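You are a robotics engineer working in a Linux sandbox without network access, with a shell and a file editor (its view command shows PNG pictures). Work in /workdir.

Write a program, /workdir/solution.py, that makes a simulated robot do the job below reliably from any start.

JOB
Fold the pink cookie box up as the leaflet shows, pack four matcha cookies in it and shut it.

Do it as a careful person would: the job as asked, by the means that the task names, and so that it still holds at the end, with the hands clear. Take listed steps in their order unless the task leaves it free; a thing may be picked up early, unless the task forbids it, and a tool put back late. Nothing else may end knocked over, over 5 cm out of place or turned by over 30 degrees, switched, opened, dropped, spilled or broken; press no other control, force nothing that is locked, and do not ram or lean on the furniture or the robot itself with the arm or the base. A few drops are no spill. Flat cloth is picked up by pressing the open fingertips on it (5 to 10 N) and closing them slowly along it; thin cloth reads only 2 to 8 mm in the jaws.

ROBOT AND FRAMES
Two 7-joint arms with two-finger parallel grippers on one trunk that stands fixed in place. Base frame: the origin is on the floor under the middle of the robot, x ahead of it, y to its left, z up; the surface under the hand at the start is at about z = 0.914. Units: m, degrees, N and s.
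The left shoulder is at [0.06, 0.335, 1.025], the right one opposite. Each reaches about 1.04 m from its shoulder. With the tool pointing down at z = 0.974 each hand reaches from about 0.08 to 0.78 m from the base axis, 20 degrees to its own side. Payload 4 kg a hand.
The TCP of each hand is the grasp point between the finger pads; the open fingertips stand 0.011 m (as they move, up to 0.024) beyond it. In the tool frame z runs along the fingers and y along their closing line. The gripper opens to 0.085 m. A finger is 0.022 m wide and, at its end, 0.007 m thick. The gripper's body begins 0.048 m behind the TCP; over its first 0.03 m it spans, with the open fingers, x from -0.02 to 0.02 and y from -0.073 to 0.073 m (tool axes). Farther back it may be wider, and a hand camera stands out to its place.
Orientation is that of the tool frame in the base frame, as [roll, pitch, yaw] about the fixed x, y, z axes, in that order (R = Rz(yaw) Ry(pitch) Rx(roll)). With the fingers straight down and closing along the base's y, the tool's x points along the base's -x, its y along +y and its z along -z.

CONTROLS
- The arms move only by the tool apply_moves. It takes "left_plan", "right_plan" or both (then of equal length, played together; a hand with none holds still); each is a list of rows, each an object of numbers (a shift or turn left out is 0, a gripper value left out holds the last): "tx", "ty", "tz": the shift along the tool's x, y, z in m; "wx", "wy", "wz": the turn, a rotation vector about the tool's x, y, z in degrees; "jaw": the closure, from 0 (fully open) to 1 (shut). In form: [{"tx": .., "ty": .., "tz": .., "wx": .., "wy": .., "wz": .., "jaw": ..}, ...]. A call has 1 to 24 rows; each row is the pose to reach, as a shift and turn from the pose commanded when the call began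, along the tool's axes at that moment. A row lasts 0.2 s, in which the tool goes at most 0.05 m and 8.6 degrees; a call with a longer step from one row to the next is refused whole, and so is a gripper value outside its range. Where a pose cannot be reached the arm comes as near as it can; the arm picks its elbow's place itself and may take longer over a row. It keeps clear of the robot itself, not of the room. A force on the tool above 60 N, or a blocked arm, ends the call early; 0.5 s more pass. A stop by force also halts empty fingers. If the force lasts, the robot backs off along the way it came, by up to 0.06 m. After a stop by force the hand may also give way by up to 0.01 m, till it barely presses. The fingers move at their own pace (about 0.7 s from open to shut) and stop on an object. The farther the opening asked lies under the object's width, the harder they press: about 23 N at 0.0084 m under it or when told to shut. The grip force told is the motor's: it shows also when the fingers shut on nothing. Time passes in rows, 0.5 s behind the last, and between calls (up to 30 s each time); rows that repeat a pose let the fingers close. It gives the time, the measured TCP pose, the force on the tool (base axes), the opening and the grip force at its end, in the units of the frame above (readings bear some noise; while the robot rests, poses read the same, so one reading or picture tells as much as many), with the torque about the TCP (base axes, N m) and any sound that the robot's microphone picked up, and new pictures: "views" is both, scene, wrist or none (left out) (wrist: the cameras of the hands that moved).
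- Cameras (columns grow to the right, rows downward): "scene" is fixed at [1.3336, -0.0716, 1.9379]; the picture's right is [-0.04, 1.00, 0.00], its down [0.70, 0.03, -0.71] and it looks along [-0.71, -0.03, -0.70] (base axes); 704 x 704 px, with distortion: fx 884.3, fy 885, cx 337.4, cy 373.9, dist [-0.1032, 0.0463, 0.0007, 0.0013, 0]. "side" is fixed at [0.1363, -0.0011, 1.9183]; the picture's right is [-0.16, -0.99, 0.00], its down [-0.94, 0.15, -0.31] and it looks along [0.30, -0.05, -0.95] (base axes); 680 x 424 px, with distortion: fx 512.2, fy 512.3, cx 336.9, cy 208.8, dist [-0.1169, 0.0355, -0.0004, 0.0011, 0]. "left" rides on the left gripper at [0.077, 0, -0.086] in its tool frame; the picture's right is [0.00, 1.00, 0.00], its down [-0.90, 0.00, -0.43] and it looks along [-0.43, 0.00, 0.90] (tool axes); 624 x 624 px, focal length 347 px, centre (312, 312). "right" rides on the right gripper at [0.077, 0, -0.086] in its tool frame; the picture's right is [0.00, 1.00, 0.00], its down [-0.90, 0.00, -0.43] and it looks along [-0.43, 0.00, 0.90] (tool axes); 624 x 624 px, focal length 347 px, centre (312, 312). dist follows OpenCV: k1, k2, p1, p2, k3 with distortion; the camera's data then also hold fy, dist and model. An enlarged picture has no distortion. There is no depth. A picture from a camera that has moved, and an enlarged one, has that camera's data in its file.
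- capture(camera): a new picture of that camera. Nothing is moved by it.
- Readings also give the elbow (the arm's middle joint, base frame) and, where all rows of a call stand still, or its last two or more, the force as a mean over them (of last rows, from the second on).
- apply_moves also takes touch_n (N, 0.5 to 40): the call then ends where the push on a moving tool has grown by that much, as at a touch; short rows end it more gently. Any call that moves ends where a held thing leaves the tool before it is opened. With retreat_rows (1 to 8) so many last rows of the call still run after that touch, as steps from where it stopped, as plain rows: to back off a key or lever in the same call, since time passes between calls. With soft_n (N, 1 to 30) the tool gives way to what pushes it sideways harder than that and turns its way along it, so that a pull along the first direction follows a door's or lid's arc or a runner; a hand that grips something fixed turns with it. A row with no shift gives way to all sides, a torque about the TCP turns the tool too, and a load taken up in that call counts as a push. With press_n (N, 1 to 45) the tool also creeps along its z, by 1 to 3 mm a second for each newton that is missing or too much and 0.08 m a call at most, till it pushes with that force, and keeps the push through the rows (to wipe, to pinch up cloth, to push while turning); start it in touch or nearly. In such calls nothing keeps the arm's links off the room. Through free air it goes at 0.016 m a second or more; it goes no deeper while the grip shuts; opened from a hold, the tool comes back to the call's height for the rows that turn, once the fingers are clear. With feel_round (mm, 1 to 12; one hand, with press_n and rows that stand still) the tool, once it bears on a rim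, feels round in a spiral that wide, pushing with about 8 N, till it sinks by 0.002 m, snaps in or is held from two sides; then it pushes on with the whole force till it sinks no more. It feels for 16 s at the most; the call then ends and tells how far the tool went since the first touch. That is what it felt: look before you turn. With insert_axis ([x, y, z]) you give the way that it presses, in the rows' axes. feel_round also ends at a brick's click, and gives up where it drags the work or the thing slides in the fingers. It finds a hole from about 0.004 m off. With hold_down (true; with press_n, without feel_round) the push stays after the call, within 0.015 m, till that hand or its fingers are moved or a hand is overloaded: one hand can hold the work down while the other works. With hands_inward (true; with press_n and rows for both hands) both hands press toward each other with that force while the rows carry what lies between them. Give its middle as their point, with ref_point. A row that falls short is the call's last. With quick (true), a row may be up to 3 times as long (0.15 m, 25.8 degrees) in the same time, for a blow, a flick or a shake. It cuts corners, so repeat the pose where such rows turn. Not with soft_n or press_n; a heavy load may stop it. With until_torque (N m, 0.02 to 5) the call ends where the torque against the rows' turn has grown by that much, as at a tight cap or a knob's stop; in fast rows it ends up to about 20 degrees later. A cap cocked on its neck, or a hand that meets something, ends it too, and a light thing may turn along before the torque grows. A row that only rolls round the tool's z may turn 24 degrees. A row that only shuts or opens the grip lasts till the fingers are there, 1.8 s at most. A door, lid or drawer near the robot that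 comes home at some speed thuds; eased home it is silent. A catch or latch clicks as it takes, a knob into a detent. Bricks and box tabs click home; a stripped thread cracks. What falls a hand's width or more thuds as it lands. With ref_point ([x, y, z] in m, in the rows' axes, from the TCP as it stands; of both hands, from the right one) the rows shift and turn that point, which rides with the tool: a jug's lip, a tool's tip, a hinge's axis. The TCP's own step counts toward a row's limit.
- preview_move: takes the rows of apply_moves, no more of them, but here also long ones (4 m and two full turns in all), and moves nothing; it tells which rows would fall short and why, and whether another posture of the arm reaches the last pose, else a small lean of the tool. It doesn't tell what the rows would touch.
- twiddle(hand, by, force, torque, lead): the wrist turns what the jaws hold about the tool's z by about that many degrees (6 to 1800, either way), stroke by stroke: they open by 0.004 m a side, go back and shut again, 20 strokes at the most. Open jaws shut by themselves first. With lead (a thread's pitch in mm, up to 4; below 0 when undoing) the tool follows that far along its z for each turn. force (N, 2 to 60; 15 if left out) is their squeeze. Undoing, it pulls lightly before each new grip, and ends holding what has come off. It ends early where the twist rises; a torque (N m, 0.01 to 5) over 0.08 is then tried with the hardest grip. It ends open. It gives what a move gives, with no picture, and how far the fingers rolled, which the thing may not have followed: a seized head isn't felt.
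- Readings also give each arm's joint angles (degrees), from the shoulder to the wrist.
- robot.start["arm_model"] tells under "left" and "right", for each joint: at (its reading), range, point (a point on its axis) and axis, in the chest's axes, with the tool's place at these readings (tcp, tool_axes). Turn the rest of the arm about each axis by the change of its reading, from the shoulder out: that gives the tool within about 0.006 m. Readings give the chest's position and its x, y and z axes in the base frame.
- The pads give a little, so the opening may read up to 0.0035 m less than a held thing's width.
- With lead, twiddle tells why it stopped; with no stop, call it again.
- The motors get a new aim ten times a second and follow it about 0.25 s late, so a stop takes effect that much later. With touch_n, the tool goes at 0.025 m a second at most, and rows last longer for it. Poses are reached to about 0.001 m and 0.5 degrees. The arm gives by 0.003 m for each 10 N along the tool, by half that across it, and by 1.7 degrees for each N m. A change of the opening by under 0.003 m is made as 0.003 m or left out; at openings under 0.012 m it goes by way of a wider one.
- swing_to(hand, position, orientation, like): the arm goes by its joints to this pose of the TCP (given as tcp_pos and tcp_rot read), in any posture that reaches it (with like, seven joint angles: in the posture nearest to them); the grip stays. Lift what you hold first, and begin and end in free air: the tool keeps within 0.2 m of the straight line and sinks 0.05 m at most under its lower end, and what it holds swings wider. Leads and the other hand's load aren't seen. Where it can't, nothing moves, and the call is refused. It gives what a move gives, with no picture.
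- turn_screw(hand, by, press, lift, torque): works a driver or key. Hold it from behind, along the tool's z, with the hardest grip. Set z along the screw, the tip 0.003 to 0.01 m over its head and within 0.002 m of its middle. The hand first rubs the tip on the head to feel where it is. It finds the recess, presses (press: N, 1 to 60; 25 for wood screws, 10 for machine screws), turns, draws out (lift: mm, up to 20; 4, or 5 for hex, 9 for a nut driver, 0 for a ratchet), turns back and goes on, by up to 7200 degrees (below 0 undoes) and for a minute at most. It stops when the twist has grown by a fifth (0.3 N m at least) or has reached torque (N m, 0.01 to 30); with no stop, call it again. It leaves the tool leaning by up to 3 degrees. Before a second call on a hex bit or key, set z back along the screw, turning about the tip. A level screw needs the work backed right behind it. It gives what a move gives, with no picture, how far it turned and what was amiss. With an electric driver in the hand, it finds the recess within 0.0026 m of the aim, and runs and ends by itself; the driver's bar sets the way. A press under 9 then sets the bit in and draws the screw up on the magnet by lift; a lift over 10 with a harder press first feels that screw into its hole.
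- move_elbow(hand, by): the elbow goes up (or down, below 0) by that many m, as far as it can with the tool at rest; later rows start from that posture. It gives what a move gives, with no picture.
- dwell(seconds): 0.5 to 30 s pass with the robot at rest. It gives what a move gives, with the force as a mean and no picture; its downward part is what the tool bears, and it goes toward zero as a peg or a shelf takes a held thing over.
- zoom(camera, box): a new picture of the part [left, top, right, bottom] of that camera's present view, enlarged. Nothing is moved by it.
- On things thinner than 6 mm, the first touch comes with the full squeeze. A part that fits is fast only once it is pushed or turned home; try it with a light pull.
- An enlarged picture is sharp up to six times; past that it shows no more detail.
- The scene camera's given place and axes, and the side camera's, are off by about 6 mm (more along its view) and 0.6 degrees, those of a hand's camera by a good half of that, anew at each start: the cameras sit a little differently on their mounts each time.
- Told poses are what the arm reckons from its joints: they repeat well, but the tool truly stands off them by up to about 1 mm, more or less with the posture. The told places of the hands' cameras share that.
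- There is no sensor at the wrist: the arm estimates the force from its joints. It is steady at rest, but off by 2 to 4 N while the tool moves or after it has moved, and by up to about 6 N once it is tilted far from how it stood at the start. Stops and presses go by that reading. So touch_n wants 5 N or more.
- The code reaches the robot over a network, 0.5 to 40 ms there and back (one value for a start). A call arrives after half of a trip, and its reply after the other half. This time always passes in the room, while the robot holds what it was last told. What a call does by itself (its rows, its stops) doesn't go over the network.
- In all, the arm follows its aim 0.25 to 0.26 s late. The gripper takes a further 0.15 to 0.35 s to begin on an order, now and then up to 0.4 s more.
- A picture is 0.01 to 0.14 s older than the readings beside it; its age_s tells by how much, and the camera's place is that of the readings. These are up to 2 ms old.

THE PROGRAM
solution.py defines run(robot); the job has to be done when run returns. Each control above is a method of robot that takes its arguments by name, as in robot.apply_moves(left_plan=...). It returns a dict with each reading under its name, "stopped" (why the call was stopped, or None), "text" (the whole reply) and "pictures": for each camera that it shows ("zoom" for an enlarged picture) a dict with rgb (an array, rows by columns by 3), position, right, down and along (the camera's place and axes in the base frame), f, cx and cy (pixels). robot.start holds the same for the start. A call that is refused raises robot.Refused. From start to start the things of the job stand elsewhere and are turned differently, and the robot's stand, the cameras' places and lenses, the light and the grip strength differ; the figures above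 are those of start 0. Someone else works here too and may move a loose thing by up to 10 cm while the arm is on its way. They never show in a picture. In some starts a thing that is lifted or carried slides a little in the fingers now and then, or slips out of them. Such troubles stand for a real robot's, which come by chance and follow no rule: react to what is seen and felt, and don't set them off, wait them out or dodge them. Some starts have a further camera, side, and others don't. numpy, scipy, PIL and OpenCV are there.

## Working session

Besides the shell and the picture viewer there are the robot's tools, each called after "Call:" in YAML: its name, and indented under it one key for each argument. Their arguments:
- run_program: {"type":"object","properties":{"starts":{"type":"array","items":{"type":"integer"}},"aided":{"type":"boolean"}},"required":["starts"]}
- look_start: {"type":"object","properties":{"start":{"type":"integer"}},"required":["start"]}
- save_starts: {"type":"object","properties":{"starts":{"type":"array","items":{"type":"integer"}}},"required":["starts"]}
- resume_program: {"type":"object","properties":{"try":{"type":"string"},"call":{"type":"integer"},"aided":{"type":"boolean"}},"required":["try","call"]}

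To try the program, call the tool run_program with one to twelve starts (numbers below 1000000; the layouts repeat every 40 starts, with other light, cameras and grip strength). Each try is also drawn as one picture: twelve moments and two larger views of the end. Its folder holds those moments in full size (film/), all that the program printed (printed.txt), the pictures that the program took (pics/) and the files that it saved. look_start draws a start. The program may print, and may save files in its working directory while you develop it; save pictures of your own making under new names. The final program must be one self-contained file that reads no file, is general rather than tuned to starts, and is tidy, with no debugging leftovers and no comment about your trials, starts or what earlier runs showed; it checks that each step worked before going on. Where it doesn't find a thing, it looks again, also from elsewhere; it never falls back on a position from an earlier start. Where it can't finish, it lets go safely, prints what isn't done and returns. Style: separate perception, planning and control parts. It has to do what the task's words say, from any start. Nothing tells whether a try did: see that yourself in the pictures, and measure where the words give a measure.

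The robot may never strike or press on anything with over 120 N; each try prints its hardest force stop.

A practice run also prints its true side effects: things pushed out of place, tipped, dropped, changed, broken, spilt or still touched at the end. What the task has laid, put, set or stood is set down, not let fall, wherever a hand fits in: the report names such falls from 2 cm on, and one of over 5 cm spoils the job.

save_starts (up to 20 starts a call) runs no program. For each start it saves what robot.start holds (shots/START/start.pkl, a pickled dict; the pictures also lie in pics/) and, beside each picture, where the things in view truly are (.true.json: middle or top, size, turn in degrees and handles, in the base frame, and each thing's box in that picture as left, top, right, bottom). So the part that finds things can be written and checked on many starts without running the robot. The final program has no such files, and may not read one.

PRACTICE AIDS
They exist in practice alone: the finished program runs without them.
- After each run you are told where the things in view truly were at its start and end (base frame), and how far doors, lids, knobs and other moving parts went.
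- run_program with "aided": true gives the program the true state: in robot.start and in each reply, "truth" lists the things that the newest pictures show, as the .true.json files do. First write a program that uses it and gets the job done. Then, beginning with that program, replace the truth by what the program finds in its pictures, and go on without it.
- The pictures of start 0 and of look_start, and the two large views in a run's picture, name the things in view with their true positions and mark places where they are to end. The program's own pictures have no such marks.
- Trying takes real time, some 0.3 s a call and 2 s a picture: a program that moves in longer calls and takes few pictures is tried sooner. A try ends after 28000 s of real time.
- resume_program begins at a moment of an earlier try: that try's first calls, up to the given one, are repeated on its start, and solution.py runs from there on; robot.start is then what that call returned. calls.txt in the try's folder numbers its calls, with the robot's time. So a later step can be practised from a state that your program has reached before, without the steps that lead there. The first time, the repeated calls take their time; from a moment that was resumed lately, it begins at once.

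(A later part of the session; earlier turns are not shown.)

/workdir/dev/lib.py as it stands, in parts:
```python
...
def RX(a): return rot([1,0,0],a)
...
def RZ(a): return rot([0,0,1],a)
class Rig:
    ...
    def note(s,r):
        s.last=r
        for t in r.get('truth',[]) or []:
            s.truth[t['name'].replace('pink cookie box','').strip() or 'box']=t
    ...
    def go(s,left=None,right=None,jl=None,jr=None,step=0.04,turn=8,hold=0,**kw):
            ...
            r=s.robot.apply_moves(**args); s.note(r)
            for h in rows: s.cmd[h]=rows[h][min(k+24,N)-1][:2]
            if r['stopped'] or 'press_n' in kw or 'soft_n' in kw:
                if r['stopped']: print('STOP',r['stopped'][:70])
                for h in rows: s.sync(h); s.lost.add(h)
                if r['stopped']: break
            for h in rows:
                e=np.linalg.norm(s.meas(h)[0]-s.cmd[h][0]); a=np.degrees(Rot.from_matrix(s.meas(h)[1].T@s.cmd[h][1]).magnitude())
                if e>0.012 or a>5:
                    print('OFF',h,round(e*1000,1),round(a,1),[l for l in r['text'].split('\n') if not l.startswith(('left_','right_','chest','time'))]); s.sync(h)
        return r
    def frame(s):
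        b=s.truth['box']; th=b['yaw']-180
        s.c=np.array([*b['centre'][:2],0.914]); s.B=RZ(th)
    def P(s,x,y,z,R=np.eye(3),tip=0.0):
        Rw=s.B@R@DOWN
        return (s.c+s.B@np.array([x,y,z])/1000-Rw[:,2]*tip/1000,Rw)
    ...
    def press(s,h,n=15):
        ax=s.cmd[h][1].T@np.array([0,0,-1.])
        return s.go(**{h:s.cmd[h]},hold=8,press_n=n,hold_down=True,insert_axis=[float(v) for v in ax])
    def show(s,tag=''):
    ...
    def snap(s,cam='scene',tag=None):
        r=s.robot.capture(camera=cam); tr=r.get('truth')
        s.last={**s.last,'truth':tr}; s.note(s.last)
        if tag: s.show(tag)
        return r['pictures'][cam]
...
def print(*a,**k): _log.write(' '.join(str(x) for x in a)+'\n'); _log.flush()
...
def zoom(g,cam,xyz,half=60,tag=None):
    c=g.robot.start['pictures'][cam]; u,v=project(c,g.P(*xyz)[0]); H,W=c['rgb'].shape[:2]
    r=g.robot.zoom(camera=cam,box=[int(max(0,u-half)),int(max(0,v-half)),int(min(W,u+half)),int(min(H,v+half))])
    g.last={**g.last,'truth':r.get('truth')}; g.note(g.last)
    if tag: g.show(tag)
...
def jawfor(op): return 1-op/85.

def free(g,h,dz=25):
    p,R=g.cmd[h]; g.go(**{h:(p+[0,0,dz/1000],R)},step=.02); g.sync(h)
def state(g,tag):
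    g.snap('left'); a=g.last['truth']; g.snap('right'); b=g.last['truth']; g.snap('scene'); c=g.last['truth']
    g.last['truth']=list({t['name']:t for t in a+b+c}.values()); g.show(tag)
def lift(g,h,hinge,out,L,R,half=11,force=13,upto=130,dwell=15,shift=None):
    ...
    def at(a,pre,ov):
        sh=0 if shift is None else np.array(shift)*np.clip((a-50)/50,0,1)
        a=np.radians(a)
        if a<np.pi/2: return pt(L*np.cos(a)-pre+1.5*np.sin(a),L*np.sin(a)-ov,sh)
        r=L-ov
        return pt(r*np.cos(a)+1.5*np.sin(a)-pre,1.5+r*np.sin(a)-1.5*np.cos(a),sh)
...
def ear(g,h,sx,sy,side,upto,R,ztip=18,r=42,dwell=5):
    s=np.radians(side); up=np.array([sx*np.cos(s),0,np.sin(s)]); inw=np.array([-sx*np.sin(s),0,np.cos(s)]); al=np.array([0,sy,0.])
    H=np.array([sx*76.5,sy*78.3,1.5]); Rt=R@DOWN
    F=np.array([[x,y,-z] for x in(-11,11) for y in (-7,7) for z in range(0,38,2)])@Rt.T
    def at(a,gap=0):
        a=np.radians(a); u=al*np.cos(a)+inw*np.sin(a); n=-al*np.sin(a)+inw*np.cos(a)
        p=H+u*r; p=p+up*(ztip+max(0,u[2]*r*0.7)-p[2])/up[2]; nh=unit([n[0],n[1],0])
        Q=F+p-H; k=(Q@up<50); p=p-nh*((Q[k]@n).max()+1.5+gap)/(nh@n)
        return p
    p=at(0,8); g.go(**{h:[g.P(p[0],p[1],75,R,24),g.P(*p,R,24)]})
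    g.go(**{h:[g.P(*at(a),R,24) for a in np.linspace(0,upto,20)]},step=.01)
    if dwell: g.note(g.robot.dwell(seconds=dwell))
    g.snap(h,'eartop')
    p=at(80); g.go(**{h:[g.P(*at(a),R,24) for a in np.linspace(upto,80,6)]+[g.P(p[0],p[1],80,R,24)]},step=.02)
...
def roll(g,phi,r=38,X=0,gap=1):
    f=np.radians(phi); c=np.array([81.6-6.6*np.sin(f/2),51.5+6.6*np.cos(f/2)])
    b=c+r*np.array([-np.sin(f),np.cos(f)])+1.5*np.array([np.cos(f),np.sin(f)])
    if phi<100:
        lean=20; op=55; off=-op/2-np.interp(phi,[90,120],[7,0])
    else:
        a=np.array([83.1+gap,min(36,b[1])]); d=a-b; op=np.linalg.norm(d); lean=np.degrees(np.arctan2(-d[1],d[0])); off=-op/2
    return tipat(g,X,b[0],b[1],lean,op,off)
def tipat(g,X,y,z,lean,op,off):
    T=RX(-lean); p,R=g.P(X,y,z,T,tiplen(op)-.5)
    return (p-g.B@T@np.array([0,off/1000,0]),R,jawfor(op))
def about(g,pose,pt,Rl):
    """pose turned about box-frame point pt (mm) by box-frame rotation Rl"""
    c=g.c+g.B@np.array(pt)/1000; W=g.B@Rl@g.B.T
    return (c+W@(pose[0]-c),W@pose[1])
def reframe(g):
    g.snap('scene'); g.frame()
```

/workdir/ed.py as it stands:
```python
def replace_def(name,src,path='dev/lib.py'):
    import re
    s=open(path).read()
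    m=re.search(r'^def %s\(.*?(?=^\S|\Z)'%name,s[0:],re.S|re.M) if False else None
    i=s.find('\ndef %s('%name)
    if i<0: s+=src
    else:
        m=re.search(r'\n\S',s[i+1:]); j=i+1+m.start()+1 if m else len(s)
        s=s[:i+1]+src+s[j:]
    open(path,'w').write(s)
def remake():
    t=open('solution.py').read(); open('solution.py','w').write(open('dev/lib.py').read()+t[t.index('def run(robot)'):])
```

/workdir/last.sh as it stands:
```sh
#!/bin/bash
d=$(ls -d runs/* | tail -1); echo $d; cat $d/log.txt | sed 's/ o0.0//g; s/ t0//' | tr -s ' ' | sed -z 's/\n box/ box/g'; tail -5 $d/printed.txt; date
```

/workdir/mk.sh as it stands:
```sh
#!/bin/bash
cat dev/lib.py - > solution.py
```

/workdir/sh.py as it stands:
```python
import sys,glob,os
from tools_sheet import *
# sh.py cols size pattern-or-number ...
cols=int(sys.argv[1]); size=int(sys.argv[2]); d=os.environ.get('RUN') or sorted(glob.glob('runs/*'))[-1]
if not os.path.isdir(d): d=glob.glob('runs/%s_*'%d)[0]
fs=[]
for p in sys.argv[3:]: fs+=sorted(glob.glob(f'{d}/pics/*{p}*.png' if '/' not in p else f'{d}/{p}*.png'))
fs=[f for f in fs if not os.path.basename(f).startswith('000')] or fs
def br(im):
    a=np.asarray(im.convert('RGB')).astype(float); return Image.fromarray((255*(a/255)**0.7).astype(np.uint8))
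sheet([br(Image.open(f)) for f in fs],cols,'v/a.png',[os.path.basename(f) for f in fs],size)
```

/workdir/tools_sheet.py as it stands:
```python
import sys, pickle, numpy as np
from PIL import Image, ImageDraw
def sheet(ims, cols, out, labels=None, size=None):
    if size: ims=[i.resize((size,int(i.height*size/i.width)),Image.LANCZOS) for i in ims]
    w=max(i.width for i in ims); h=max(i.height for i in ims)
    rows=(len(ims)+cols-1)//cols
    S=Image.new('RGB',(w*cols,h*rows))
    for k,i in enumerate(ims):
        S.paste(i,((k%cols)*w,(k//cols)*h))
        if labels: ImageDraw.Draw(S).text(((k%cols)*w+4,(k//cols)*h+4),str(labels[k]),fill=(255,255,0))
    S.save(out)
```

Call:
resume_program:
  try: "017_start8"
  call: 123
  aided: true

```text
start 8: the program ran to its end; ended at 246 s after 52 calls; force stops 0; side effects: cookie box is still touched; cookie box front is still touched; cookie box inner is still touched; picture: runs/018_start8/film.png
truly, at the start (base frame, m): pink cookie box middle [0.527, -0.097, 0.915], turned -173.0 degrees; matcha cookie middle [0.478, 0.173, 0.923], turned 11.0 degrees; pink cookie box inside top [0.527, -0.099, 0.917], turned -173.0 degrees; matcha cookie middle [0.656, 0.108, 0.923], turned 101.0 degrees; matcha cookie middle [0.575, 0.214, 0.923], turned 64.0 degrees; matcha cookie middle [0.464, 0.263, 0.923], turned -75.0 degrees; pink cookie box right side middle [0.426, -0.109, 0.915], turned to -0.0 degrees (shut 90.0, open 0.0); pink cookie box right back ear middle [0.438, -0.215, 0.915], turned to 0.0 degrees (shut 90.0, open 0.0); pink cookie box right front ear middle [0.414, -0.002, 0.915], turned to -0.0 degrees (shut 90.0, open 0.0); pink cookie box back wall middle [0.539, -0.203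, 0.915], turned to -0.0 degrees (shut 90.0, open 0.0); pink cookie box front wall middle [0.515, 0.009, 0.915], turned to -0.0 degrees (shut 90.0, open 0.0); pink cookie box wall top middle [0.512, 0.037, 0.915], turned to -0.0 degrees (shut 90.0, open 0.0); pink cookie box left side middle [0.628, -0.086, 0.915], turned to -0.0 degrees (shut 90.0, open 0.0); pink cookie box inner wall middle [0.508, 0.065, 0.915], turned to 0.0 degrees (shut 90.0, open 0.0); pink cookie box left back ear middle [0.64, -0.191, 0.915], turned to 0.0 degrees (shut 90.0, open 0.0); pink cookie box right lid wing middle [0.461, -0.318, 0.915], turned to 0.0 degrees (shut 90.0, open 0.0)
truly, at the end (base frame, m): pink cookie box middle [0.531, -0.098, 0.915], turned -173.0 degrees; matcha cookie middle [0.478, 0.173, 0.923], turned 11.0 degrees; pink cookie box inside top [0.532, -0.1, 0.917], turned -173.0 degrees; matcha cookie middle [0.656, 0.108, 0.923], turned 101.0 degrees; matcha cookie middle [0.575, 0.214, 0.923], turned 64.0 degrees; matcha cookie middle [0.464, 0.263, 0.923], turned -75.0 degrees; pink cookie box inner wall middle [0.522, -0.025, 0.945], turned to 122.1 degrees (shut 90.0, open 0.0); pink cookie box front wall middle [0.521, -0.017, 0.941], turned to 90.5 degrees (shut 90.0, open 0.0); pink cookie box wall top middle [0.521, -0.02, 0.968], turned to 52.0 degrees (shut 90.0, open 0.0); pink cookie box right front ear middle [0.473, -0.027, 0.942], turned to 89.9 degrees (shut 90.0, open 0.0); pink cookie box left front ear middle [0.569, -0.014, 0.942], turned to 89.9 degrees (shut 90.0, open 0.0); pink cookie box right back ear middle [0.492, -0.181, 0.942], turned to 92.3 degrees (shut 90.0, open 0.0); pink cookie box left back ear middle [0.59, -0.168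, 0.942], turned to 92.2 degrees (shut 90.0, open 0.0); pink cookie box back wall middle [0.545, -0.204, 0.916], turned to 0.3 degrees (shut 90.0, open 0.0); pink cookie box right side middle [0.454, -0.108, 0.941], turned to 87.4 degrees (shut 90.0, open 0.0); pink cookie box left side middle [0.608, -0.088, 0.941], turned to 87.4 degrees (shut 90.0, open 0.0)
truly, parts that move: pink cookie box right side turns from 90 (shut) to 0 (open) degrees: -0 at the start, -0 to 90.1 on the way, 87.4 at the end; pink cookie box right back ear turns from 90 (shut) to 0 (open) degrees: 0 at the start, 0 to 92.5 on the way, 92.3 at the end; pink cookie box right front ear turns from 90 (shut) to 0 (open) degrees: -0 at the start, -0 to 108.6 on the way, 89.9 at the end; pink cookie box back wall turns from 90 (shut) to 0 (open) degrees: -0 at the start, -2.2 to 1.1 on the way, 0.3 at the end; pink cookie box front wall turns from 90 (shut) to 0 (open) degrees: -0 at the start, -0 to 93.3 on the way, 90.5 at the end; pink cookie box wall top turns from 90 (shut) to 0 (open) degrees: -0 at the start, -0 to 52 on the way, 52 at the end; pink cookie box left side turns from 90 (shut) to 0 (open) degrees: -0 at the start, -0 to 87.4 on the way, 87.4 at the end; pink cookie box inner wall turns from 90 (shut) to 0 (open) degrees: 0 at the start, 0 to 122.2 on the way, 122.1 at the end
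```

```bash
cd /workdir && ./last.sh | head -60; python3 sh.py 4 350 right; tail -2 runs/018*/calls.txt
```

```text
runs/018_start8
pre t=206.4 L [ 1.6 181.5 20.1] F[ 1.3 -0.9 0.4] box[0 0 1] y-173 fw=29 lbe=92 lfe=84 ls=74 rbe=92 rfe=85 rs=79 wt=1
mid t=207.8 L [ 1.8 153.9 24.9] F[-4.5 16.5 12. ] box[0 0 1] y-173 fw=36 iw=0 lbe=92 lfe=84 ls=74 rbe=92 rfe=85 rs=79 wt=1
up t=226.7 L [ 1.7 87. 36.5] F[2.5 2.7 1. ] box[1 0 1] y-173 fw=91 iw=5 lbe=92 lfe=93 ls=74 rbe=92 rfe=93 rs=79 wt=12
rel t=228.4 L [ 0.9 167. 77.2] F[ 1.1 0.3 -0.8] box[1 0 1] y-173 fw=51 iw=5 lbe=92 lfe=85 ls=74 rbe=92 rfe=85 rs=79 wt=12
f45 t=234.2 L [ 1.7 84.9 69.7] F[1.9 1. 2.1] o55.1 box[1 0 1] y-173 fw=92 iw=12 lbe=92 lfe=98 ls=74 rbe=92 rfe=99 rs=78 wt=25
[]
f70 t=236.2 L [ 1.3 73.7 57. ] F[0.8 1.2 3.7] o55.8 box[1 0 1] y-173 fw=93 iw=18 lbe=92 lfe=106 ls=76 rbe=92 rfe=107 rs=78 wt=41
[]
f90 t=238.0 L [ 1.6 69.8 46.6] F[0.4 2.4 9.1] o56.1 box[1 0 1] y-173 fw=93 iw=31 lbe=92 lfe=109 ls=80 rbe=92 rfe=108 rs=80 wt=47
[]
f110 t=240.2 L [ 1.8 57.9 45.6] F[ 1. -1.7 13.9] o48.3 box[1 0 1] y-173 fw=92 iw=56 lbe=92 lfe=107 ls=81 rbe=92 rfe=106 rs=81 wt=34
OFF left 16.9 1.7 ["left joints allow a turn about the tool's z of: [70.0, -330.0]"]
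[]
f130 t=241.6 L [ 1.6 59.7 45.6] F[ 2.2 -4. 22.4] o46.2 box[1 0 1] y-173 fw=92 iw=76 lbe=92 lfe=104 ls=81 rbe=92 rfe=103 rs=81 wt=21
STOP stopped in row 7 (left hand): the held thing left the tool; the comman
['stopped in row 7 (left hand): the held thing left the tool; the commanded pose is now the measured one']
f150 t=243.3 L [-1. 73.8 8. ] F[ 1.9 -2.1 1. ] o30.9 box[1 0 1] y-173 fw=89 iw=117 lbe=92 lfe=89 ls=87 rbe=92 rfe=89 rs=87 wt=49
[]
f165 t=244.7 L [-0.5 73.4 15.2] F[ 1.1 -2.7 -1.8] o20.4 box[1 0 1] y-173 fw=89 iw=118 lbe=92 lfe=89 ls=87 rbe=92 rfe=89 rs=87 wt=45
[]
f180 t=246.0 L [-0.7 76.7 13.5] F[ 0.6 -3.8 -0.6] o12.9 box[1 0 1] y-173 fw=90 iw=122 lbe=92 lfe=89 ls=87 rbe=92 rfe=89 rs=87 wt=52
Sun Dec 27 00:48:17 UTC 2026
174 246.1 s capture
175 246.1 s capture
```

View /workdir/v/a.png

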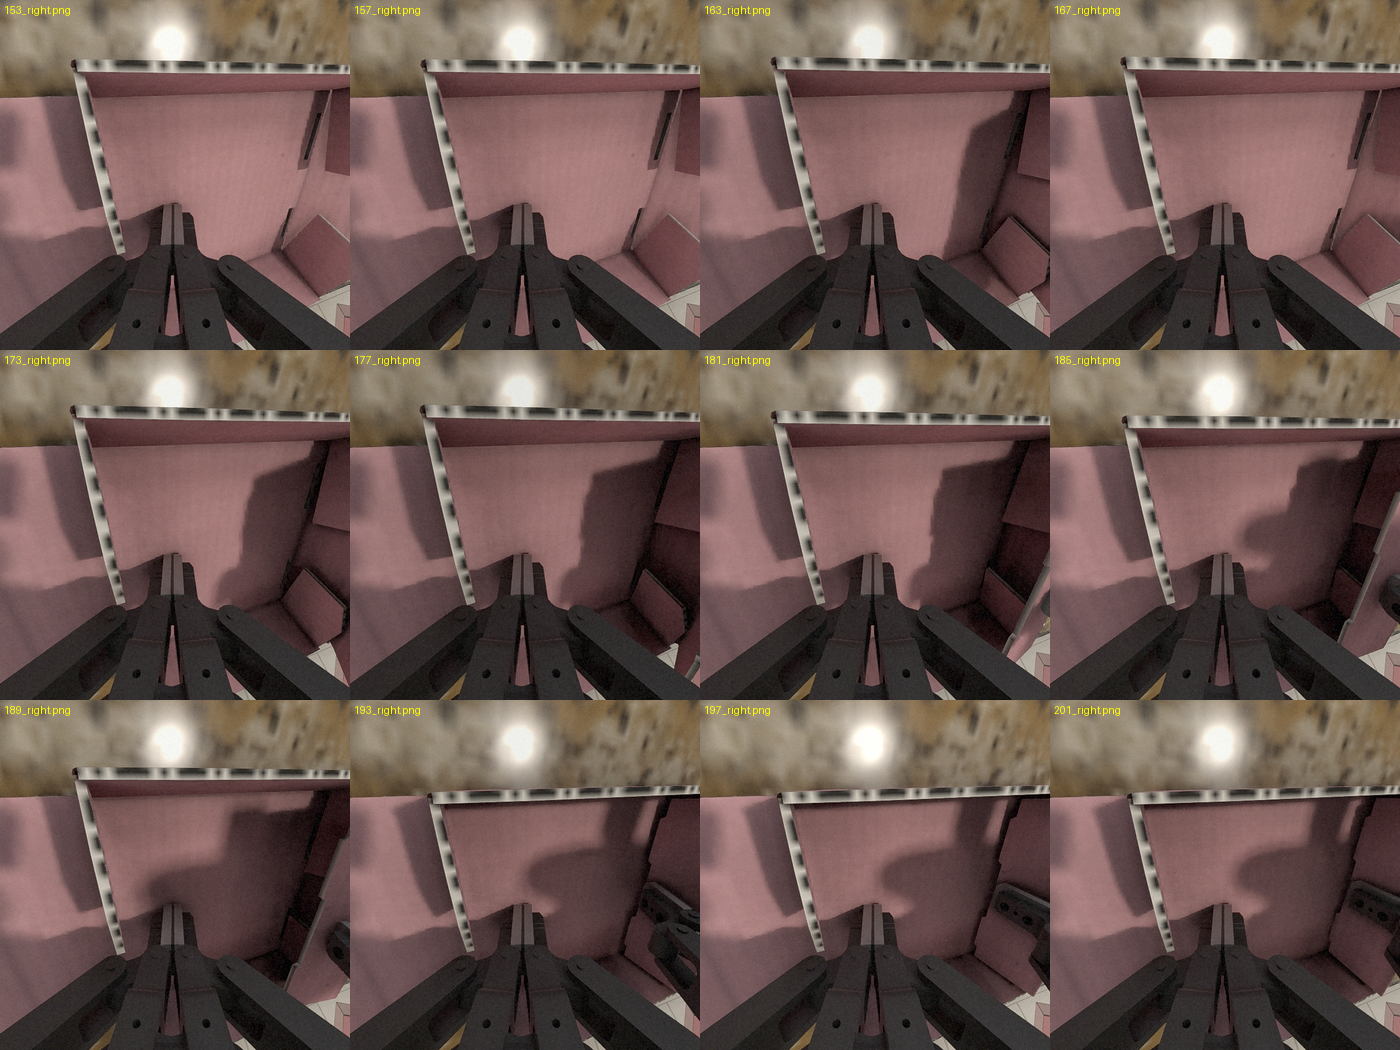

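```bash
cd /workdir && for d in runs/01[0-5]*; do echo $d; grep -A1 -E "^top|^eartop|^rel|^done" $d/log.txt | grep -v '^--' | tr -s ' ' | sed -z 's/\n box/ box/g' | cut -c1-220 | head -8; done
```

```text
runs/010_start8
rel t=28.5 R [-143.8 -0. 18.1] F[ 1.5 -1.3 0.4] o0.0 box[ 1 -1 1] y-173 t0 rs=8
rel t=35.9 R [-135.9 -0.2 -0.5] F[-0.8 -2.6 11.3] o0.0 box[ 1 -1 1] y-173 t0 rs=12
rel t=44.9 R [-135.6 -0.2 -0.4] F[ 1.3 -2. 10.1] o0.0 box[ 1 -1 1] y-173 t0 rs=26
rel t=54.1 R [-131.2 -0.7 15.1] F[-0.2 -0.2 0.3] o0.0 box[ 1 -1 1] y-173 t0 rs=43
rel t=62.7 R [-113.3 -0.7 33.7] F[ 0.5 -0.8 0.3] o0.0 box[ 1 -1 1] y-173 t0 rs=59
rel t=72.3 R [-88.5 -0.3 42. ] F[ 0.1 -2.2 0.6] o0.0 box[ 1 -1 1] y-173 t0 rbe=-2 rfe=-2 rs=89
rel t=81.1 R [-75.2 -0.1 40.2] F[ 1.4 -0.6 0. ] o0.0 box[ 1 -1 1] y-173 t0 rbe=-32 rfe=-32 rs=108
runs/011_start8
rel t=34.7 R [-139.8 -0.3 30.8] F[ 2.5 -0.8 0.3] o0.0 box[ 1 -1 1] y-173 t0 rs=44
rel t=41.1 R [-139.5 -0.5 29.9] F[ 1. -0.3 0.8] o0.0 box[ 1 -1 1] y-173 t0 rs=47
rel t=73.2 R [-139.5 -0.1 30.8] F[ 1. 0.1 -0.1] o0.0 box[ 1 -1 1] y-173 t0 rs=51
rel t=79.8 R [-139.5 -0. 30.5] F[ 1.3 -1.8 -0.2] o0.0 box[ 1 -2 1] y-173 t0 rs=59
rel t=112.1 R [-139.4 -0. 30.1] F[ 0.9 -0.7 1.1] o0.0 box[ 1 -2 1] y-173 t0 rs=69
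rel t=119.8 R [-139.8 -0.2 30. ] F[ 1. -1.1 0.3] o0.0 box[ 1 -2 1] y-173 t0 rs=72
rel t=127.6 R [-139.3 -0.4 30.9] F[ 1.3 0.1 -0.4] o0.0 box[ 1 -2 1] y-173 t0 rbe=-1 rfe=-1 rs=76
rel t=135.6 R [-140.1 0.1 30.6] F[ 1. -1.4 -0.2] o0.0 box[ 2 -2 1] y-173 t0 rbe=-11 rfe=-11 rs=80
runs/012_start8
top t=45.6 R [-59.4 -45. 30.1] F[ 1.5 -0.5 0. ] o0.0 box[ 2 -2 1] y-173 t0
top t=91.5 R [ 59.9 -54.3 30.5] F[ 1.1 -0.2 -0.2] o0.0 box[ 0 -1 1] y-174 t0
eartop t=106.6 R [ 53.1 -43.5 20.3] F[0. 0. 0.1] o0.0 box[0 0 1] y-174 t0
eartop t=121.4 R [-53.4 -43.4 20.7] F[-0. -0.4 1.1] o0.0 box[0 0 1] y-174 t0
runs/013_start8
top t=64.4 R [-59.7 -45.3 30.2] F[ 0.7 -0.1 -0.2] o0.0 box[ 2 -2 1] y-173 t0
top t=112.0 R [ 60.1 -55. 29.8] F[ 1.9 -0.2 -0.1] o0.0 box[ 0 -1 1] y-174 t0 ls=19
eartop t=127.2 R [ 53.7 -43.2 20.6] F[ 0.2 -1. 0.6] o0.0 box[0 0 1] y-174 t0 lbe=-1 ls=18
eartop t=142.1 R [-53. -43.6 20.1] F[ 0.2 -0.3 -0.5] o0.0 box[0 0 1] y-174 t0 lbe=-1 ls=18
runs/014_start8
top t=55.2 R [-58.2 -44. 30.6] F[0. 1.2 3.1] o0.0 box[ 3 -2 1] y-173 t0 rs=133
top t=103.0 R [ 59.6 -53.7 31.5] F[2.7 1. 3.3] o0.0 box[-1 -1 1] y-174 t0 ls=131 rs=79
eartop t=118.3 R [ 53.5 -44.1 20.5] F[ 0.7 -1.3 0. ] o0.0 box[0 0 1] y-174 t0 lbe=158 ls=72 rs=79
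eartop t=133.2 R [-53. -44.3 20.5] F[ 1.6 0.2 -0.3] o0.0 box[0 0 1] y-174 t0 lbe=92 ls=72 rbe=158 rs=75
runs/015_start8
eartop t=154.0 L [46.2 50.9 21.8] F[-0.6 0.5 -1.2] o0.0 box[0 0 1] y-174 t0 lbe=92 lfe=146 ls=75 rbe=92 rs=74
eartop t=169.0 L [-46.7 51.3 21.3] F[ 2.2 1. -1.5] o0.0 box[1 0 1] y-173 t0 lbe=92 lfe=85 ls=74 rbe=92 rfe=147 rs=76
rel t=191.1 L [ 0.2 201.7 1.8] F[ 0.4 -0.6 -1.7] o0.0 box[1 0 1] y-173 t0 fw=3 lbe=92 lfe=85 ls=74 rbe=92 rfe=85 rs=75
```

```bash
cd /workdir && cat >> dev/lib.py <<'EOF'
def extra(g):
    t=[l for l in g.last['text'].split('\n') if not l.startswith(('left_','right_','chest','time','left joints','right joints'))]
    if t: print('  TXT',t)
def st(g,tag,cam='right'):
    extra(g); g.snap(cam,tag)
EOF
./mk.sh <<'EOF'
def run(robot):
    g=Rig(robot); g.frame(); g.shown=('left',); I=np.eye(3); X=0
    print([k for k in robot.start if k not in('pictures','truth','text','arm_model')])
    p=tipat(g,0,78.3,13,3,9,0)
    g.go(left=p[:2],jl=1,hold=4); st(g,'shut')
    for z in (11,9,7,5,3):
        g.go(left=tipat(g,0,78.3,z,3,9,0)[:2],step=.002,hold=1); st(g,'z%d'%z)
    g.go(jl=jawfor(30),hold=4); st(g,'open')
    g.go(left=tipat(g,0,78.3,90,3,30,0)); extra(g); state(g,'off'); zoom(g,'scene',(0,60,20),70)
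EOF
```

```text
(no output)
```

Call:
resume_program:
  try: "018_start8"
  call: 175
  aided: true

```text
start 8: the program ran to its end; ended at 257 s after 19 calls; force stops 0; side effects: cookie box is still touched; picture: runs/019_start8/film.png
truly, at the start (base frame, m): pink cookie box middle [0.527, -0.097, 0.915], turned -173.0 degrees; matcha cookie middle [0.478, 0.173, 0.923], turned 11.0 degrees; pink cookie box inside top [0.527, -0.099, 0.917], turned -173.0 degrees; matcha cookie middle [0.656, 0.108, 0.923], turned 101.0 degrees; matcha cookie middle [0.575, 0.214, 0.923], turned 64.0 degrees; matcha cookie middle [0.464, 0.263, 0.923], turned -75.0 degrees; pink cookie box right side middle [0.426, -0.109, 0.915], turned to -0.0 degrees (shut 90.0, open 0.0); pink cookie box right back ear middle [0.438, -0.215, 0.915], turned to 0.0 degrees (shut 90.0, open 0.0); pink cookie box right front ear middle [0.414, -0.002, 0.915], turned to -0.0 degrees (shut 90.0, open 0.0); pink cookie box back wall middle [0.539, -0.203, 0.915], turned to -0.0 degrees (shut 90.0, open 0.0); pink cookie box front wall middle [0.515, 0.009, 0.915], turned to -0.0 degrees (shut 90.0, open 0.0); pink cookie box wall top middle [0.512, 0.037, 0.915], turned to -0.0 degrees (shut 90.0, open 0.0); pink cookie box left side middle [0.628, -0.086, 0.915], turned to -0.0 degrees (shut 90.0, open 0.0); pink cookie box inner wall middle [0.508, 0.065, 0.915], turned to 0.0 degrees (shut 90.0, open 0.0); pink cookie box left back ear middle [0.64, -0.191, 0.915], turned to 0.0 degrees (shut 90.0, open 0.0); pink cookie box right lid wing middle [0.461, -0.318, 0.915], turned to 0.0 degrees (shut 90.0, open 0.0)
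truly, at the end (base frame, m): pink cookie box middle [0.532, -0.097, 0.915], turned -173.0 degrees; matcha cookie middle [0.478, 0.173, 0.923], turned 11.0 degrees; pink cookie box inside top [0.532, -0.099, 0.917], turned -173.0 degrees; matcha cookie middle [0.656, 0.108, 0.923], turned 101.0 degrees; matcha cookie middle [0.575, 0.214, 0.923], turned 64.0 degrees; matcha cookie middle [0.464, 0.263, 0.923], turned -75.0 degrees; pink cookie box inner wall middle [0.52, -0.009, 0.972], turned to 70.2 degrees (shut 90.0, open 0.0); pink cookie box right back ear middle [0.488, -0.181, 0.945], turned to 92.3 degrees (shut 90.0, open 0.0); pink cookie box left back ear middle [0.595, -0.167, 0.945], turned to 92.2 degrees (shut 90.0, open 0.0); pink cookie box back wall middle [0.545, -0.203, 0.916], turned to 0.4 degrees (shut 90.0, open 0.0); pink cookie box wall top middle [0.517, 0.013, 0.959], turned to 32.7 degrees (shut 90.0, open 0.0); pink cookie box front wall middle [0.519, -0.002, 0.936], turned to 53.6 degrees (shut 90.0, open 0.0); pink cookie box right side middle [0.451, -0.108, 0.94], turned to 79.8 degrees (shut 90.0, open 0.0); pink cookie box left side middle [0.612, -0.087, 0.94], turned to 78.8 degrees (shut 90.0, open 0.0); pink cookie box left front ear middle [0.574, -0.011, 0.946], turned to 85.1 degrees (shut 90.0, open 0.0); pink cookie box right front ear middle [0.47, -0.024, 0.945], turned to 85.5 degrees (shut 90.0, open 0.0)
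truly, parts that move: pink cookie box right side turns from 90 (shut) to 0 (open) degrees: -0 at the start, -0 to 87.8 on the way, 79.8 at the end; pink cookie box right back ear turns from 90 (shut) to 0 (open) degrees: 0 at the start, 0 to 92.4 on the way, 92.3 at the end; pink cookie box right front ear turns from 90 (shut) to 0 (open) degrees: -0 at the start, -0 to 108.6 on the way, 85.5 at the end; pink cookie box back wall turns from 90 (shut) to 0 (open) degrees: -0 at the start, -0 to 0.4 on the way, 0.4 at the end; pink cookie box front wall turns from 90 (shut) to 0 (open) degrees: -0 at the start, -0 to 93.3 on the way, 53.6 at the end; pink cookie box wall top turns from 90 (shut) to 0 (open) degrees: -0 at the start, -0 to 59.3 on the way, 32.7 at the end; pink cookie box left side turns from 90 (shut) to 0 (open) degrees: -0 at the start, -0 to 87.8 on the way, 78.8 at the end; pink cookie box inner wall turns from 90 (shut) to 0 (open) degrees: 0 at the start, 0 to 122.2 on the way, 70.2 at the end
```

```bash
cd /workdir && ./last.sh | head -60; tail -2 runs/019*/calls.txt
```

```text
runs/019_start8
['stopped', 'time_s', 'left_tcp_pos', 'left_tcp_rot', 'left_force', 'left_ft_torque', 'left_opening', 'left_grip_force', 'left_joint angles', 'left_elbow', 'right_tcp_pos', 'right_tcp_rot', 'right_force', 'right_still pressing with', 'right_ft_torque', 'right_opening', 'right_grip_force', 'right_joint angles', 'right_elbow', 'chest position', 'chest axes', 'taken']
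shut t=247.6 L [-1.5 78.2 12.7] F[ 1.3 -8.1 -1.6] o9.9 box[0 0 1] y-173 fw=90 iw=121 lbe=92 lfe=90 ls=87 rbe=92 rfe=90 rs=87 wt=57
z11 t=248.6 L [-1.4 78.3 12.6] F[-0.9 -5.2 0.7] o9.9 box[0 0 1] y-173 fw=90 iw=121 lbe=92 lfe=90 ls=87 rbe=92 rfe=90 rs=87 wt=57
z9 t=249.5 L [-1.4 78.3 12.6] F[-1.2 -5.5 1.9] o9.9 box[0 0 1] y-173 fw=90 iw=120 lbe=92 lfe=90 ls=87 rbe=92 rfe=90 rs=87 wt=58
z7 t=250.4 L [-1.3 78.4 12.6] F[ 0. -5.5 4.3] o9.9 box[0 0 1] y-173 fw=90 iw=120 lbe=92 lfe=89 ls=87 rbe=92 rfe=89 rs=87 wt=58
z5 t=251.3 L [-1.2 78.3 12.5] F[ 1.5 -4.4 9.6] o9.9 box[0 0 1] y-173 fw=90 iw=120 lbe=92 lfe=89 ls=87 rbe=92 rfe=89 rs=87 wt=59
z3 t=252.3 L [-1.2 78.3 12.5] F[-0.7 -4.3 10.1] o9.9 box[0 0 1] y-173 fw=90 iw=120 lbe=92 lfe=89 ls=87 rbe=92 rfe=89 rs=87 wt=59
open t=255.3 L [-1.2 78.3 13.1] F[ 1.8 -1.1 -0.6] o30.3 box[1 0 1] y-173 fw=89 iw=111 lbe=92 lfe=89 ls=87 rbe=92 rfe=89 rs=87 wt=51
off t=256.5 L [ 1.3 80.6 89. ] F[ 1.9 -0.5 -1.7] o30.3 box[1 1 1] y-173 fw=53 iw=70 lbe=92 lfe=85 ls=78 rbe=92 rfe=85 rs=79 wt=32
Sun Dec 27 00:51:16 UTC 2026
193 256.6 s capture
194 256.6 s zoom
```

```bash
cd /workdir && ./mk.sh <<'EOF'
def run(robot):
    g=Rig(robot); g.frame(); g.shown=('left',); I=np.eye(3); X=0
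    print(robot.start['taken'],robot.start['left_grip_force'])
    def dz(d,**k):
        p,R=g.cmd['left']; g.go(left=(p+[0,0,d/1000],R),step=.002,**k); st(g,'dz%.0f gf%.0f'%(d,g.last['left_grip_force']))
    for i in range(6): dz(-2,hold=1)
    g.go(jl=1,hold=4); st(g,'shut')
    for i in range(4): dz(-2,hold=1)
    zoom(g,'scene',(0,60,20),70)
    dz(6)
    g.go(jl=jawfor(30),hold=4); st(g,'open')
    g.go(left=tipat(g,0,78.3,90,3,30,0)); extra(g); state(g,'off'); zoom(g,'scene',(0,60,20),70)
EOF
sed -i 's/if e>0.012 or a>5/if e>0.025 or a>8/' dev/lib.py solution.py
```

```text
(no output)
```

Call:
resume_program:
  try: "018_start8"
  call: 175
  aided: true

```text
start 8: the program ran to its end; ended at 263 s after 32 calls; force stops 0; side effects: cookie box is still touched; picture: runs/020_start8/film.png
truly, at the start (base frame, m): pink cookie box middle [0.527, -0.097, 0.915], turned -173.0 degrees; matcha cookie middle [0.478, 0.173, 0.923], turned 11.0 degrees; pink cookie box inside top [0.527, -0.099, 0.917], turned -173.0 degrees; matcha cookie middle [0.656, 0.108, 0.923], turned 101.0 degrees; matcha cookie middle [0.575, 0.214, 0.923], turned 64.0 degrees; matcha cookie middle [0.464, 0.263, 0.923], turned -75.0 degrees; pink cookie box right side middle [0.426, -0.109, 0.915], turned to -0.0 degrees (shut 90.0, open 0.0); pink cookie box right back ear middle [0.438, -0.215, 0.915], turned to 0.0 degrees (shut 90.0, open 0.0); pink cookie box right front ear middle [0.414, -0.002, 0.915], turned to -0.0 degrees (shut 90.0, open 0.0); pink cookie box back wall middle [0.539, -0.203, 0.915], turned to -0.0 degrees (shut 90.0, open 0.0); pink cookie box front wall middle [0.515, 0.009, 0.915], turned to -0.0 degrees (shut 90.0,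 open 0.0); pink cookie box wall top middle [0.512, 0.037, 0.915], turned to -0.0 degrees (shut 90.0, open 0.0); pink cookie box left side middle [0.628, -0.086, 0.915], turned to -0.0 degrees (shut 90.0, open 0.0); pink cookie box inner wall middle [0.508, 0.065, 0.915], turned to 0.0 degrees (shut 90.0, open 0.0); pink cookie box left back ear middle [0.64, -0.191, 0.915], turned to 0.0 degrees (shut 90.0, open 0.0); pink cookie box right lid wing middle [0.461, -0.318, 0.915], turned to 0.0 degrees (shut 90.0, open 0.0)
truly, at the end (base frame, m): pink cookie box middle [0.532, -0.098, 0.915], turned -173.0 degrees; matcha cookie middle [0.478, 0.173, 0.923], turned 11.0 degrees; pink cookie box inside top [0.532, -0.099, 0.917], turned -173.0 degrees; matcha cookie middle [0.656, 0.108, 0.923], turned 101.0 degrees; matcha cookie middle [0.575, 0.214, 0.923], turned 64.0 degrees; matcha cookie middle [0.464, 0.263, 0.923], turned -75.0 degrees; pink cookie box inner wall middle [0.52, -0.01, 0.972], turned to 70.4 degrees (shut 90.0, open 0.0); pink cookie box right back ear middle [0.489, -0.181, 0.945], turned to 92.3 degrees (shut 90.0, open 0.0); pink cookie box left back ear middle [0.595, -0.167, 0.945], turned to 92.2 degrees (shut 90.0, open 0.0); pink cookie box back wall middle [0.545, -0.204, 0.916], turned to 0.4 degrees (shut 90.0, open 0.0); pink cookie box wall top middle [0.517, 0.013, 0.959], turned to 33.6 degrees (shut 90.0, open 0.0); pink cookie box front wall middle [0.519, -0.002, 0.936], turned to 53.6 degrees (shut 90.0, open 0.0); pink cookie box right side middle [0.451, -0.108, 0.94], turned to 79.8 degrees (shut 90.0, open 0.0); pink cookie box left side middle [0.612, -0.087, 0.94], turned to 78.8 degrees (shut 90.0, open 0.0); pink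 cookie box right front ear middle [0.47, -0.025, 0.945], turned to 85.5 degrees (shut 90.0, open 0.0); pink cookie box left front ear middle [0.574, -0.011, 0.946], turned to 85.1 degrees (shut 90.0, open 0.0)
truly, parts that move: pink cookie box right side turns from 90 (shut) to 0 (open) degrees: -0 at the start, -0 to 87.9 on the way, 79.8 at the end; pink cookie box right back ear turns from 90 (shut) to 0 (open) degrees: 0 at the start, 0 to 92.3 on the way, 92.3 at the end; pink cookie box right front ear turns from 90 (shut) to 0 (open) degrees: -0 at the start, -0 to 90 on the way, 85.5 at the end; pink cookie box back wall turns from 90 (shut) to 0 (open) degrees: -0 at the start, -0 to 0.4 on the way, 0.4 at the end; pink cookie box front wall turns from 90 (shut) to 0 (open) degrees: -0 at the start, -0 to 90.5 on the way, 53.6 at the end; pink cookie box wall top turns from 90 (shut) to 0 (open) degrees: -0 at the start, -0 to 59.9 on the way, 33.6 at the end; pink cookie box left side turns from 90 (shut) to 0 (open) degrees: -0 at the start, -0 to 87.9 on the way, 78.8 at the end; pink cookie box inner wall turns from 90 (shut) to 0 (open) degrees: 0 at the start, 0 to 122.1 on the way, 70.4 at the end
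```

```bash
cd /workdir && ./last.sh | head -60; tail -2 runs/020*/calls.txt
```

```text
runs/020_start8
 4.8
dz-2 gf4 t=247.0 L [-1.6 77.1 13.3] F[ 0.3 -3.2 0.7] o11.6 box[0 0 1] y-173 fw=90 iw=121 lbe=92 ls=87 rbe=92 rfe=89 rs=87 wt=54
dz-2 gf3 t=247.9 L [-1.5 77.5 12.8] F[ 0.3 -2.9 3.2] o11.2 box[0 0 1] y-173 fw=90 iw=120 lbe=92 ls=87 rbe=92 rfe=89 rs=87 wt=56
STOP stopped in row 2 (left hand): the held thing left the tool; the comman
 TXT ['stopped in row 2 (left hand): the held thing left the tool; the commanded pose is now the measured one']
dz-2 gf2 t=249.3 L [-1. 77.5 11.3] F[ 0. -1.3 -1.5] o11.2 box[0 0 1] y-173 fw=90 iw=119 lbe=92 ls=87 rbe=92 rfe=89 rs=87 wt=56
dz-2 gf3 t=250.2 L [-1. 77.5 11.2] F[-0.9 -0.4 2. ] o11.2 box[0 0 1] y-173 fw=90 iw=119 lbe=92 ls=87 rbe=92 rfe=89 rs=87 wt=56
dz-2 gf2 t=251.1 L [-0.9 77.5 10.1] F[ 1.1 -1. 3.1] o11.2 box[0 0 1] y-173 fw=90 iw=119 lbe=92 ls=87 rbe=92 rfe=89 rs=87 wt=56
dz-2 gf2 t=252.1 L [-0.5 77.4 7.8] F[ 1.3 -1.4 3.2] o11.2 box[0 0 1] y-173 fw=90 iw=120 lbe=92 ls=87 rbe=92 rfe=90 rs=87 wt=56
shut t=254.0 L [-0.4 78.4 7.2] F[ 1.1 -0.7 2.7] o9.2 box[0 0 1] y-173 fw=90 iw=120 lbe=92 lfe=90 ls=87 rbe=92 rfe=90 rs=87 wt=58
dz-2 gf22 t=254.9 L [-0.3 78.3 7.1] F[0.6 0.1 5.4] o9.2 box[0 0 1] y-173 fw=90 iw=120 lbe=92 lfe=90 ls=87 rbe=92 rfe=90 rs=87 wt=59
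dz-2 gf20 t=255.8 L [-0.3 78.3 7.1] F[0.2 0.8 8.3] o9.2 box[0 0 1] y-173 fw=90 iw=120 lbe=92 lfe=90 ls=87 rbe=92 rfe=90 rs=87 wt=59
dz-2 gf21 t=256.8 L [-0.3 78.3 7.1] F[-0.3 1.6 11.3] o9.2 box[0 0 1] y-173 fw=90 iw=119 lbe=92 lfe=90 ls=87 rbe=92 rfe=90 rs=87 wt=59
dz-2 gf21 t=257.7 L [-0.3 78.3 7.1] F[-0.8 2.2 13.9] o9.2 box[0 0 1] y-173 fw=90 iw=119 lbe=92 lfe=90 ls=87 rbe=92 rfe=90 rs=87 wt=59
dz6 gf21 t=258.9 L [-0.3 78.3 7.1] F[0.4 0.1 4.8] o9.2 box[1 0 1] y-173 fw=90 iw=119 lbe=92 lfe=90 ls=87 rbe=92 rfe=90 rs=87 wt=59
open t=261.6 L [-0.2 77.8 7.2] F[ 2.7 -2.3 0.1] o30.3 box[1 0 1] y-173 fw=89 iw=113 lbe=92 ls=87 rbe=92 rfe=89 rs=87 wt=51
off t=262.8 L [-0.1 78.7 89.5] F[ 1.2 0.3 -1.9] o30.3 box[1 0 1] y-173 fw=53 iw=70 lbe=92 lfe=85 ls=78 rbe=92 rfe=85 rs=79 wt=33
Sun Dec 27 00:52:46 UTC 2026
206 262.8 s capture
207 262.8 s zoom
```

```bash
cd /workdir && ls runs/014_start8; sed -n '/^def run/,$p' runs/014_start8/solution.py; sed -n '/^def run/,$p' runs/015_start8/solution.py; cat runs/014_start8/log.txt | tr -s ' ' | sed -z 's/\n box/ box/g' | cut -c1-150
```

```text
calls.txt
film
film.png
log.txt
pics
printed.txt
solution.py
def run(robot):
    g=Rig(robot); g.frame(); g.shown=('right',)
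    LR=RX(-20); I=np.eye(3)
    g.go(left=g.P(20,120,120,LR),right=g.P(-140,0,100),jr=1,jl=1)
    g.go(left=g.P(10,30,8,LR,24))
    g.press('left',30); g.show('hold')
    lift(g,'right',(-76.5,0),(-1,0),50,I,upto=136,shift=(0,-45),dwell=20); state(g,'near')
    g.go(right=[g.P(-120,-100,75,I,24),g.P(140,-100,75,I,24),g.P(143,-30,75,I,24)])
    g.frame()
    lift(g,'right',(76.5,-20),(1,0),50,I,upto=136,shift=(0,-35),dwell=20); state(g,'far')
    g.frame()
    ear(g,'right',1,-1,75,160,I); g.go(right=g.P(0,-120,80,I,24))
    ear(g,'right',-1,-1,75,160,I); state(g,'backears')
def run(robot):
    g=Rig(robot); g.frame(); g.shown=('left',); I=np.eye(3)
    g.go(right=[g.P(0,-60,80,RX(20),24),g.P(0,-40,8,RX(20),24)]); g.press('right',30)
    free(g,'left',30); g.go(left=g.P(0,90,80,I,24)); g.snap('left'); g.frame()
    ear(g,'left',1,1,75,148,I); g.go(left=g.P(0,120,80,I,24))
    ear(g,'left',-1,1,75,148,I); state(g,'ears')
    chain(g,'left',I)
hold t=5.8 R [-141. 0.2 76.8] F[0.9 0.1 1.2] o0.0 box[0 0 1] y-173 t0
pre 8.3 t=10.0 R [-136.6 0.3 -0.2] F[-12.9 -0.5 5.8] o0.0 box[ 1 -1 1] y-173 t0
stroke t=12.3 R [-124. 0.1 29.2] F[ 0.4 -1.6 1.6] o0.0 box[ 2 -1 1] y-173 t0
pre 9.9 t=17.2 R [-135.8 0.1 -0.2] F[-12.8 -0.8 3.9] o0.0 box[ 2 -1 1] y-173 t0
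stroke t=19.5 R [-122.5 -0.2 29.2] F[ 0.4 -0.5 0.7] o0.0 box[ 2 -1 1] y-173 t0 rs=3
pre 9.9 t=23.7 R [-135. 0.3 -0.3] F[-10.9 0.3 3.5] o0.0 box[ 3 -1 1] y-173 t0 rs=2
stroke t=26.0 R [-125.6 0.2 27.2] F[-5.2 -0.8 -0.5] o0.0 box[ 3 -1 1] y-173 t0 rs=36
top t=55.2 R [-58.2 -44. 30.6] F[0. 1.2 3.1] o0.0 box[ 3 -2 1] y-173 t0 rs=133
near t=58.7 R [-136.8 0.3 59.9] F[ 1.3 -0.3 0.6] o0.0 box[ 3 -2 1] y-173 t0 rs=79
pre 7.9 t=66.7 R [136.6 -20.3 1.9] F[12.8 -0.1 -0.2] o0.0 box[0 0 1] y-173 t0 ls=1 rs=79
stroke t=69.8 R [124. -20.1 28.4] F[ 1.2 -1.3 1.1] o0.0 box[-1 0 1] y-173 t0 ls=2 rs=79
pre 7.9 t=74.0 R [135.9 -20. 1.4] F[13.7 0.3 -0.3] o0.0 box[-1 -1 1] y-173 t0 ls=4 rs=79
stroke t=76.3 R [125.9 -20.2 28.4] F[ 5.9 0.6 -0.7] o0.0 box[-1 -1 1] y-174 t0 ls=38 rs=79
top t=103.0 R [ 59.6 -53.7 31.5] F[2.7 1. 3.3] o0.0 box[-1 -1 1] y-174 t0 ls=131 rs=79
far t=106.6 R [137.6 -19.2 59.7] F[ 0.5 0.3 -0.5] o0.0 box[-1 -1 1] y-174 t0 ls=78 rs=79
eartop t=118.3 R [ 53.5 -44.1 20.5] F[ 0.7 -1.3 0. ] o0.0 box[0 0 1] y-174 t0 lbe=158 ls=72 rs=79
eartop t=133.2 R [-53. -44.3 20.5] F[ 1.6 0.2 -0.3] o0.0 box[0 0 1] y-174 t0 lbe=92 ls=72 rbe=158 rs=75
backears t=135.6 R [-41.5 -97.7 79.7] F[ 0.9 -1.1 -0.5] o0.0 box[0 0 1] y-174 t0 lbe=92 ls=72 rbe=92 rs=74
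```

```bash
cd /workdir && python3 - <<'EOF'
from ed import *
s=open('dev/lib.py').read()
s=s.replace("p=at(0,8); g.go(**{h:[g.P(p[0],p[1],75,R,24),g.P(*p,R,24)]})","p=at(-18,6); g.go(**{h:[g.P(p[0],p[1],75,R,24),g.P(*p,R,24)]})").replace("np.linspace(0,upto,20)]},step=.01)\n    if dwell: g.note(g.robot.dwell(seconds=dwell))\n    g.snap(h,'eartop')","np.linspace(-18,upto,20)]},step=.01)\n    if dwell: g.note(g.robot.dwell(seconds=dwell))\n    g.snap(h,'eartop')")
open('dev/lib.py','w').write(s)
replace_def('tiltfront','''def tiltfront(g,h='left',y=-10,top=70):
    R=RZ(90)
    g.go(**{h:g.P(-78,y,80,R,24),'j'+h[0]:jawfor(35)},hold=2)
    g.go(**{h:g.P(-77,y,14,R,24)}); g.go(**{'j'+h[0]:1},hold=5)
    p0=g.cmd[h]
    def tl(a): p,Rr=about(g,p0,(0,81.6,1.5),RX(-a)); return (p-[0,0,0.001*min(1,a/10)],Rr)
    g.go(**{h:[tl(a) for a in np.linspace(0,top,15)[1:]]},step=.012,hold=10); st(g,'tilt',h)
    g.go(**{h:[tl(a) for a in np.linspace(top,0,15)[1:]]},step=.012)
    g.go(**{'j'+h[0]:jawfor(35)},hold=4); g.go(**{h:g.P(-77,y,90,R,24)})
def rollover(g,X=0):
    def first(a):
        t=np.radians(a); l=np.radians(20)
        if a<70: y,z=81.6+107*np.cos(t)-18*np.sin(l)+1.5*np.sin(t),1.5+107*np.sin(t)-18*np.cos(l)
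        else: y,z=81.6+90*np.cos(t)+1.5*np.sin(t),1.5+90*np.sin(t)
        return y,z
    y,z=first(28)
    g.go(left=tipat(g,X,y+20,110,20,55,-34.5)); g.go(left=tipat(g,X,y+20,z,20,55,-34.5))
    g.go(left=[tipat(g,X,*first(a),20,55,-34.5) for a in range(28,92,6)],step=.012); st(g,'wallup')
    for f in (30,60,90,110,130,150,165,180):
        g.go(left=roll(g,f,r=34),step=.005,hold=2); st(g,'f%d'%f)
''')
EOF
./mk.sh <<'EOF'
def run(robot):
    g=Rig(robot); g.frame(); g.shown=('right',)
    LR=RX(-20); I=np.eye(3)
    g.go(left=g.P(20,120,120,LR),right=g.P(-140,0,100),jr=1,jl=1)
    g.go(left=g.P(0,35,8,LR,24))
    g.press('left',30); g.show('hold')
    lift(g,'right',(-76.5,0),(-1,0),50,I,upto=156,shift=(0,-45),dwell=15); state(g,'near')
    g.go(right=[g.P(-120,-100,75,I,24),g.P(140,-100,75,I,24),g.P(143,-30,75,I,24)])
    g.frame()
    lift(g,'right',(76.5,-20),(1,0),50,I,upto=156,shift=(0,-25),dwell=15); state(g,'far')
    g.frame()
    ear(g,'right',1,-1,86,160,I); g.go(right=g.P(0,-120,80,I,24))
    ear(g,'right',-1,-1,86,160,I); state(g,'backears')
    g.shown=('left',)
    g.go(right=[g.P(0,-60,80,RX(20),24),g.P(0,-40,8,RX(20),24)]); g.press('right',30)
    free(g,'left',30); g.go(left=g.P(0,90,80,I,24)); g.snap('left'); g.frame()
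    ear(g,'left',1,1,86,150,I); g.go(left=g.P(0,120,80,I,24))
    ear(g,'left',-1,1,86,150,I); state(g,'ears')
    free(g,'right',30); g.go(right=g.P(0,-60,120,RX(20),24)); g.go(right=g.P(0,-330,300,RX(20),24)); g.frame()
    tiltfront(g)
    g.go(left=g.P(0,200,130,RX(-20),24)); reframe(g)
    g.go(right=g.P(0,-60,120,RX(20),24));g.go(right=g.P(0,-40,8,RX(20),24)); g.press('right',30); reframe(g); state(g,'held')
    rollover(g)
    g.go(jl=1,hold=5); st(g,'shut')
    g.go(jl=jawfor(30),hold=4); st(g,'open')
    g.go(left=tipat(g,0,78.3,90,3,30,0)); extra(g); state(g,'off'); zoom(g,'scene',(0,60,20),70)
EOF
```

```text
(no output)
```

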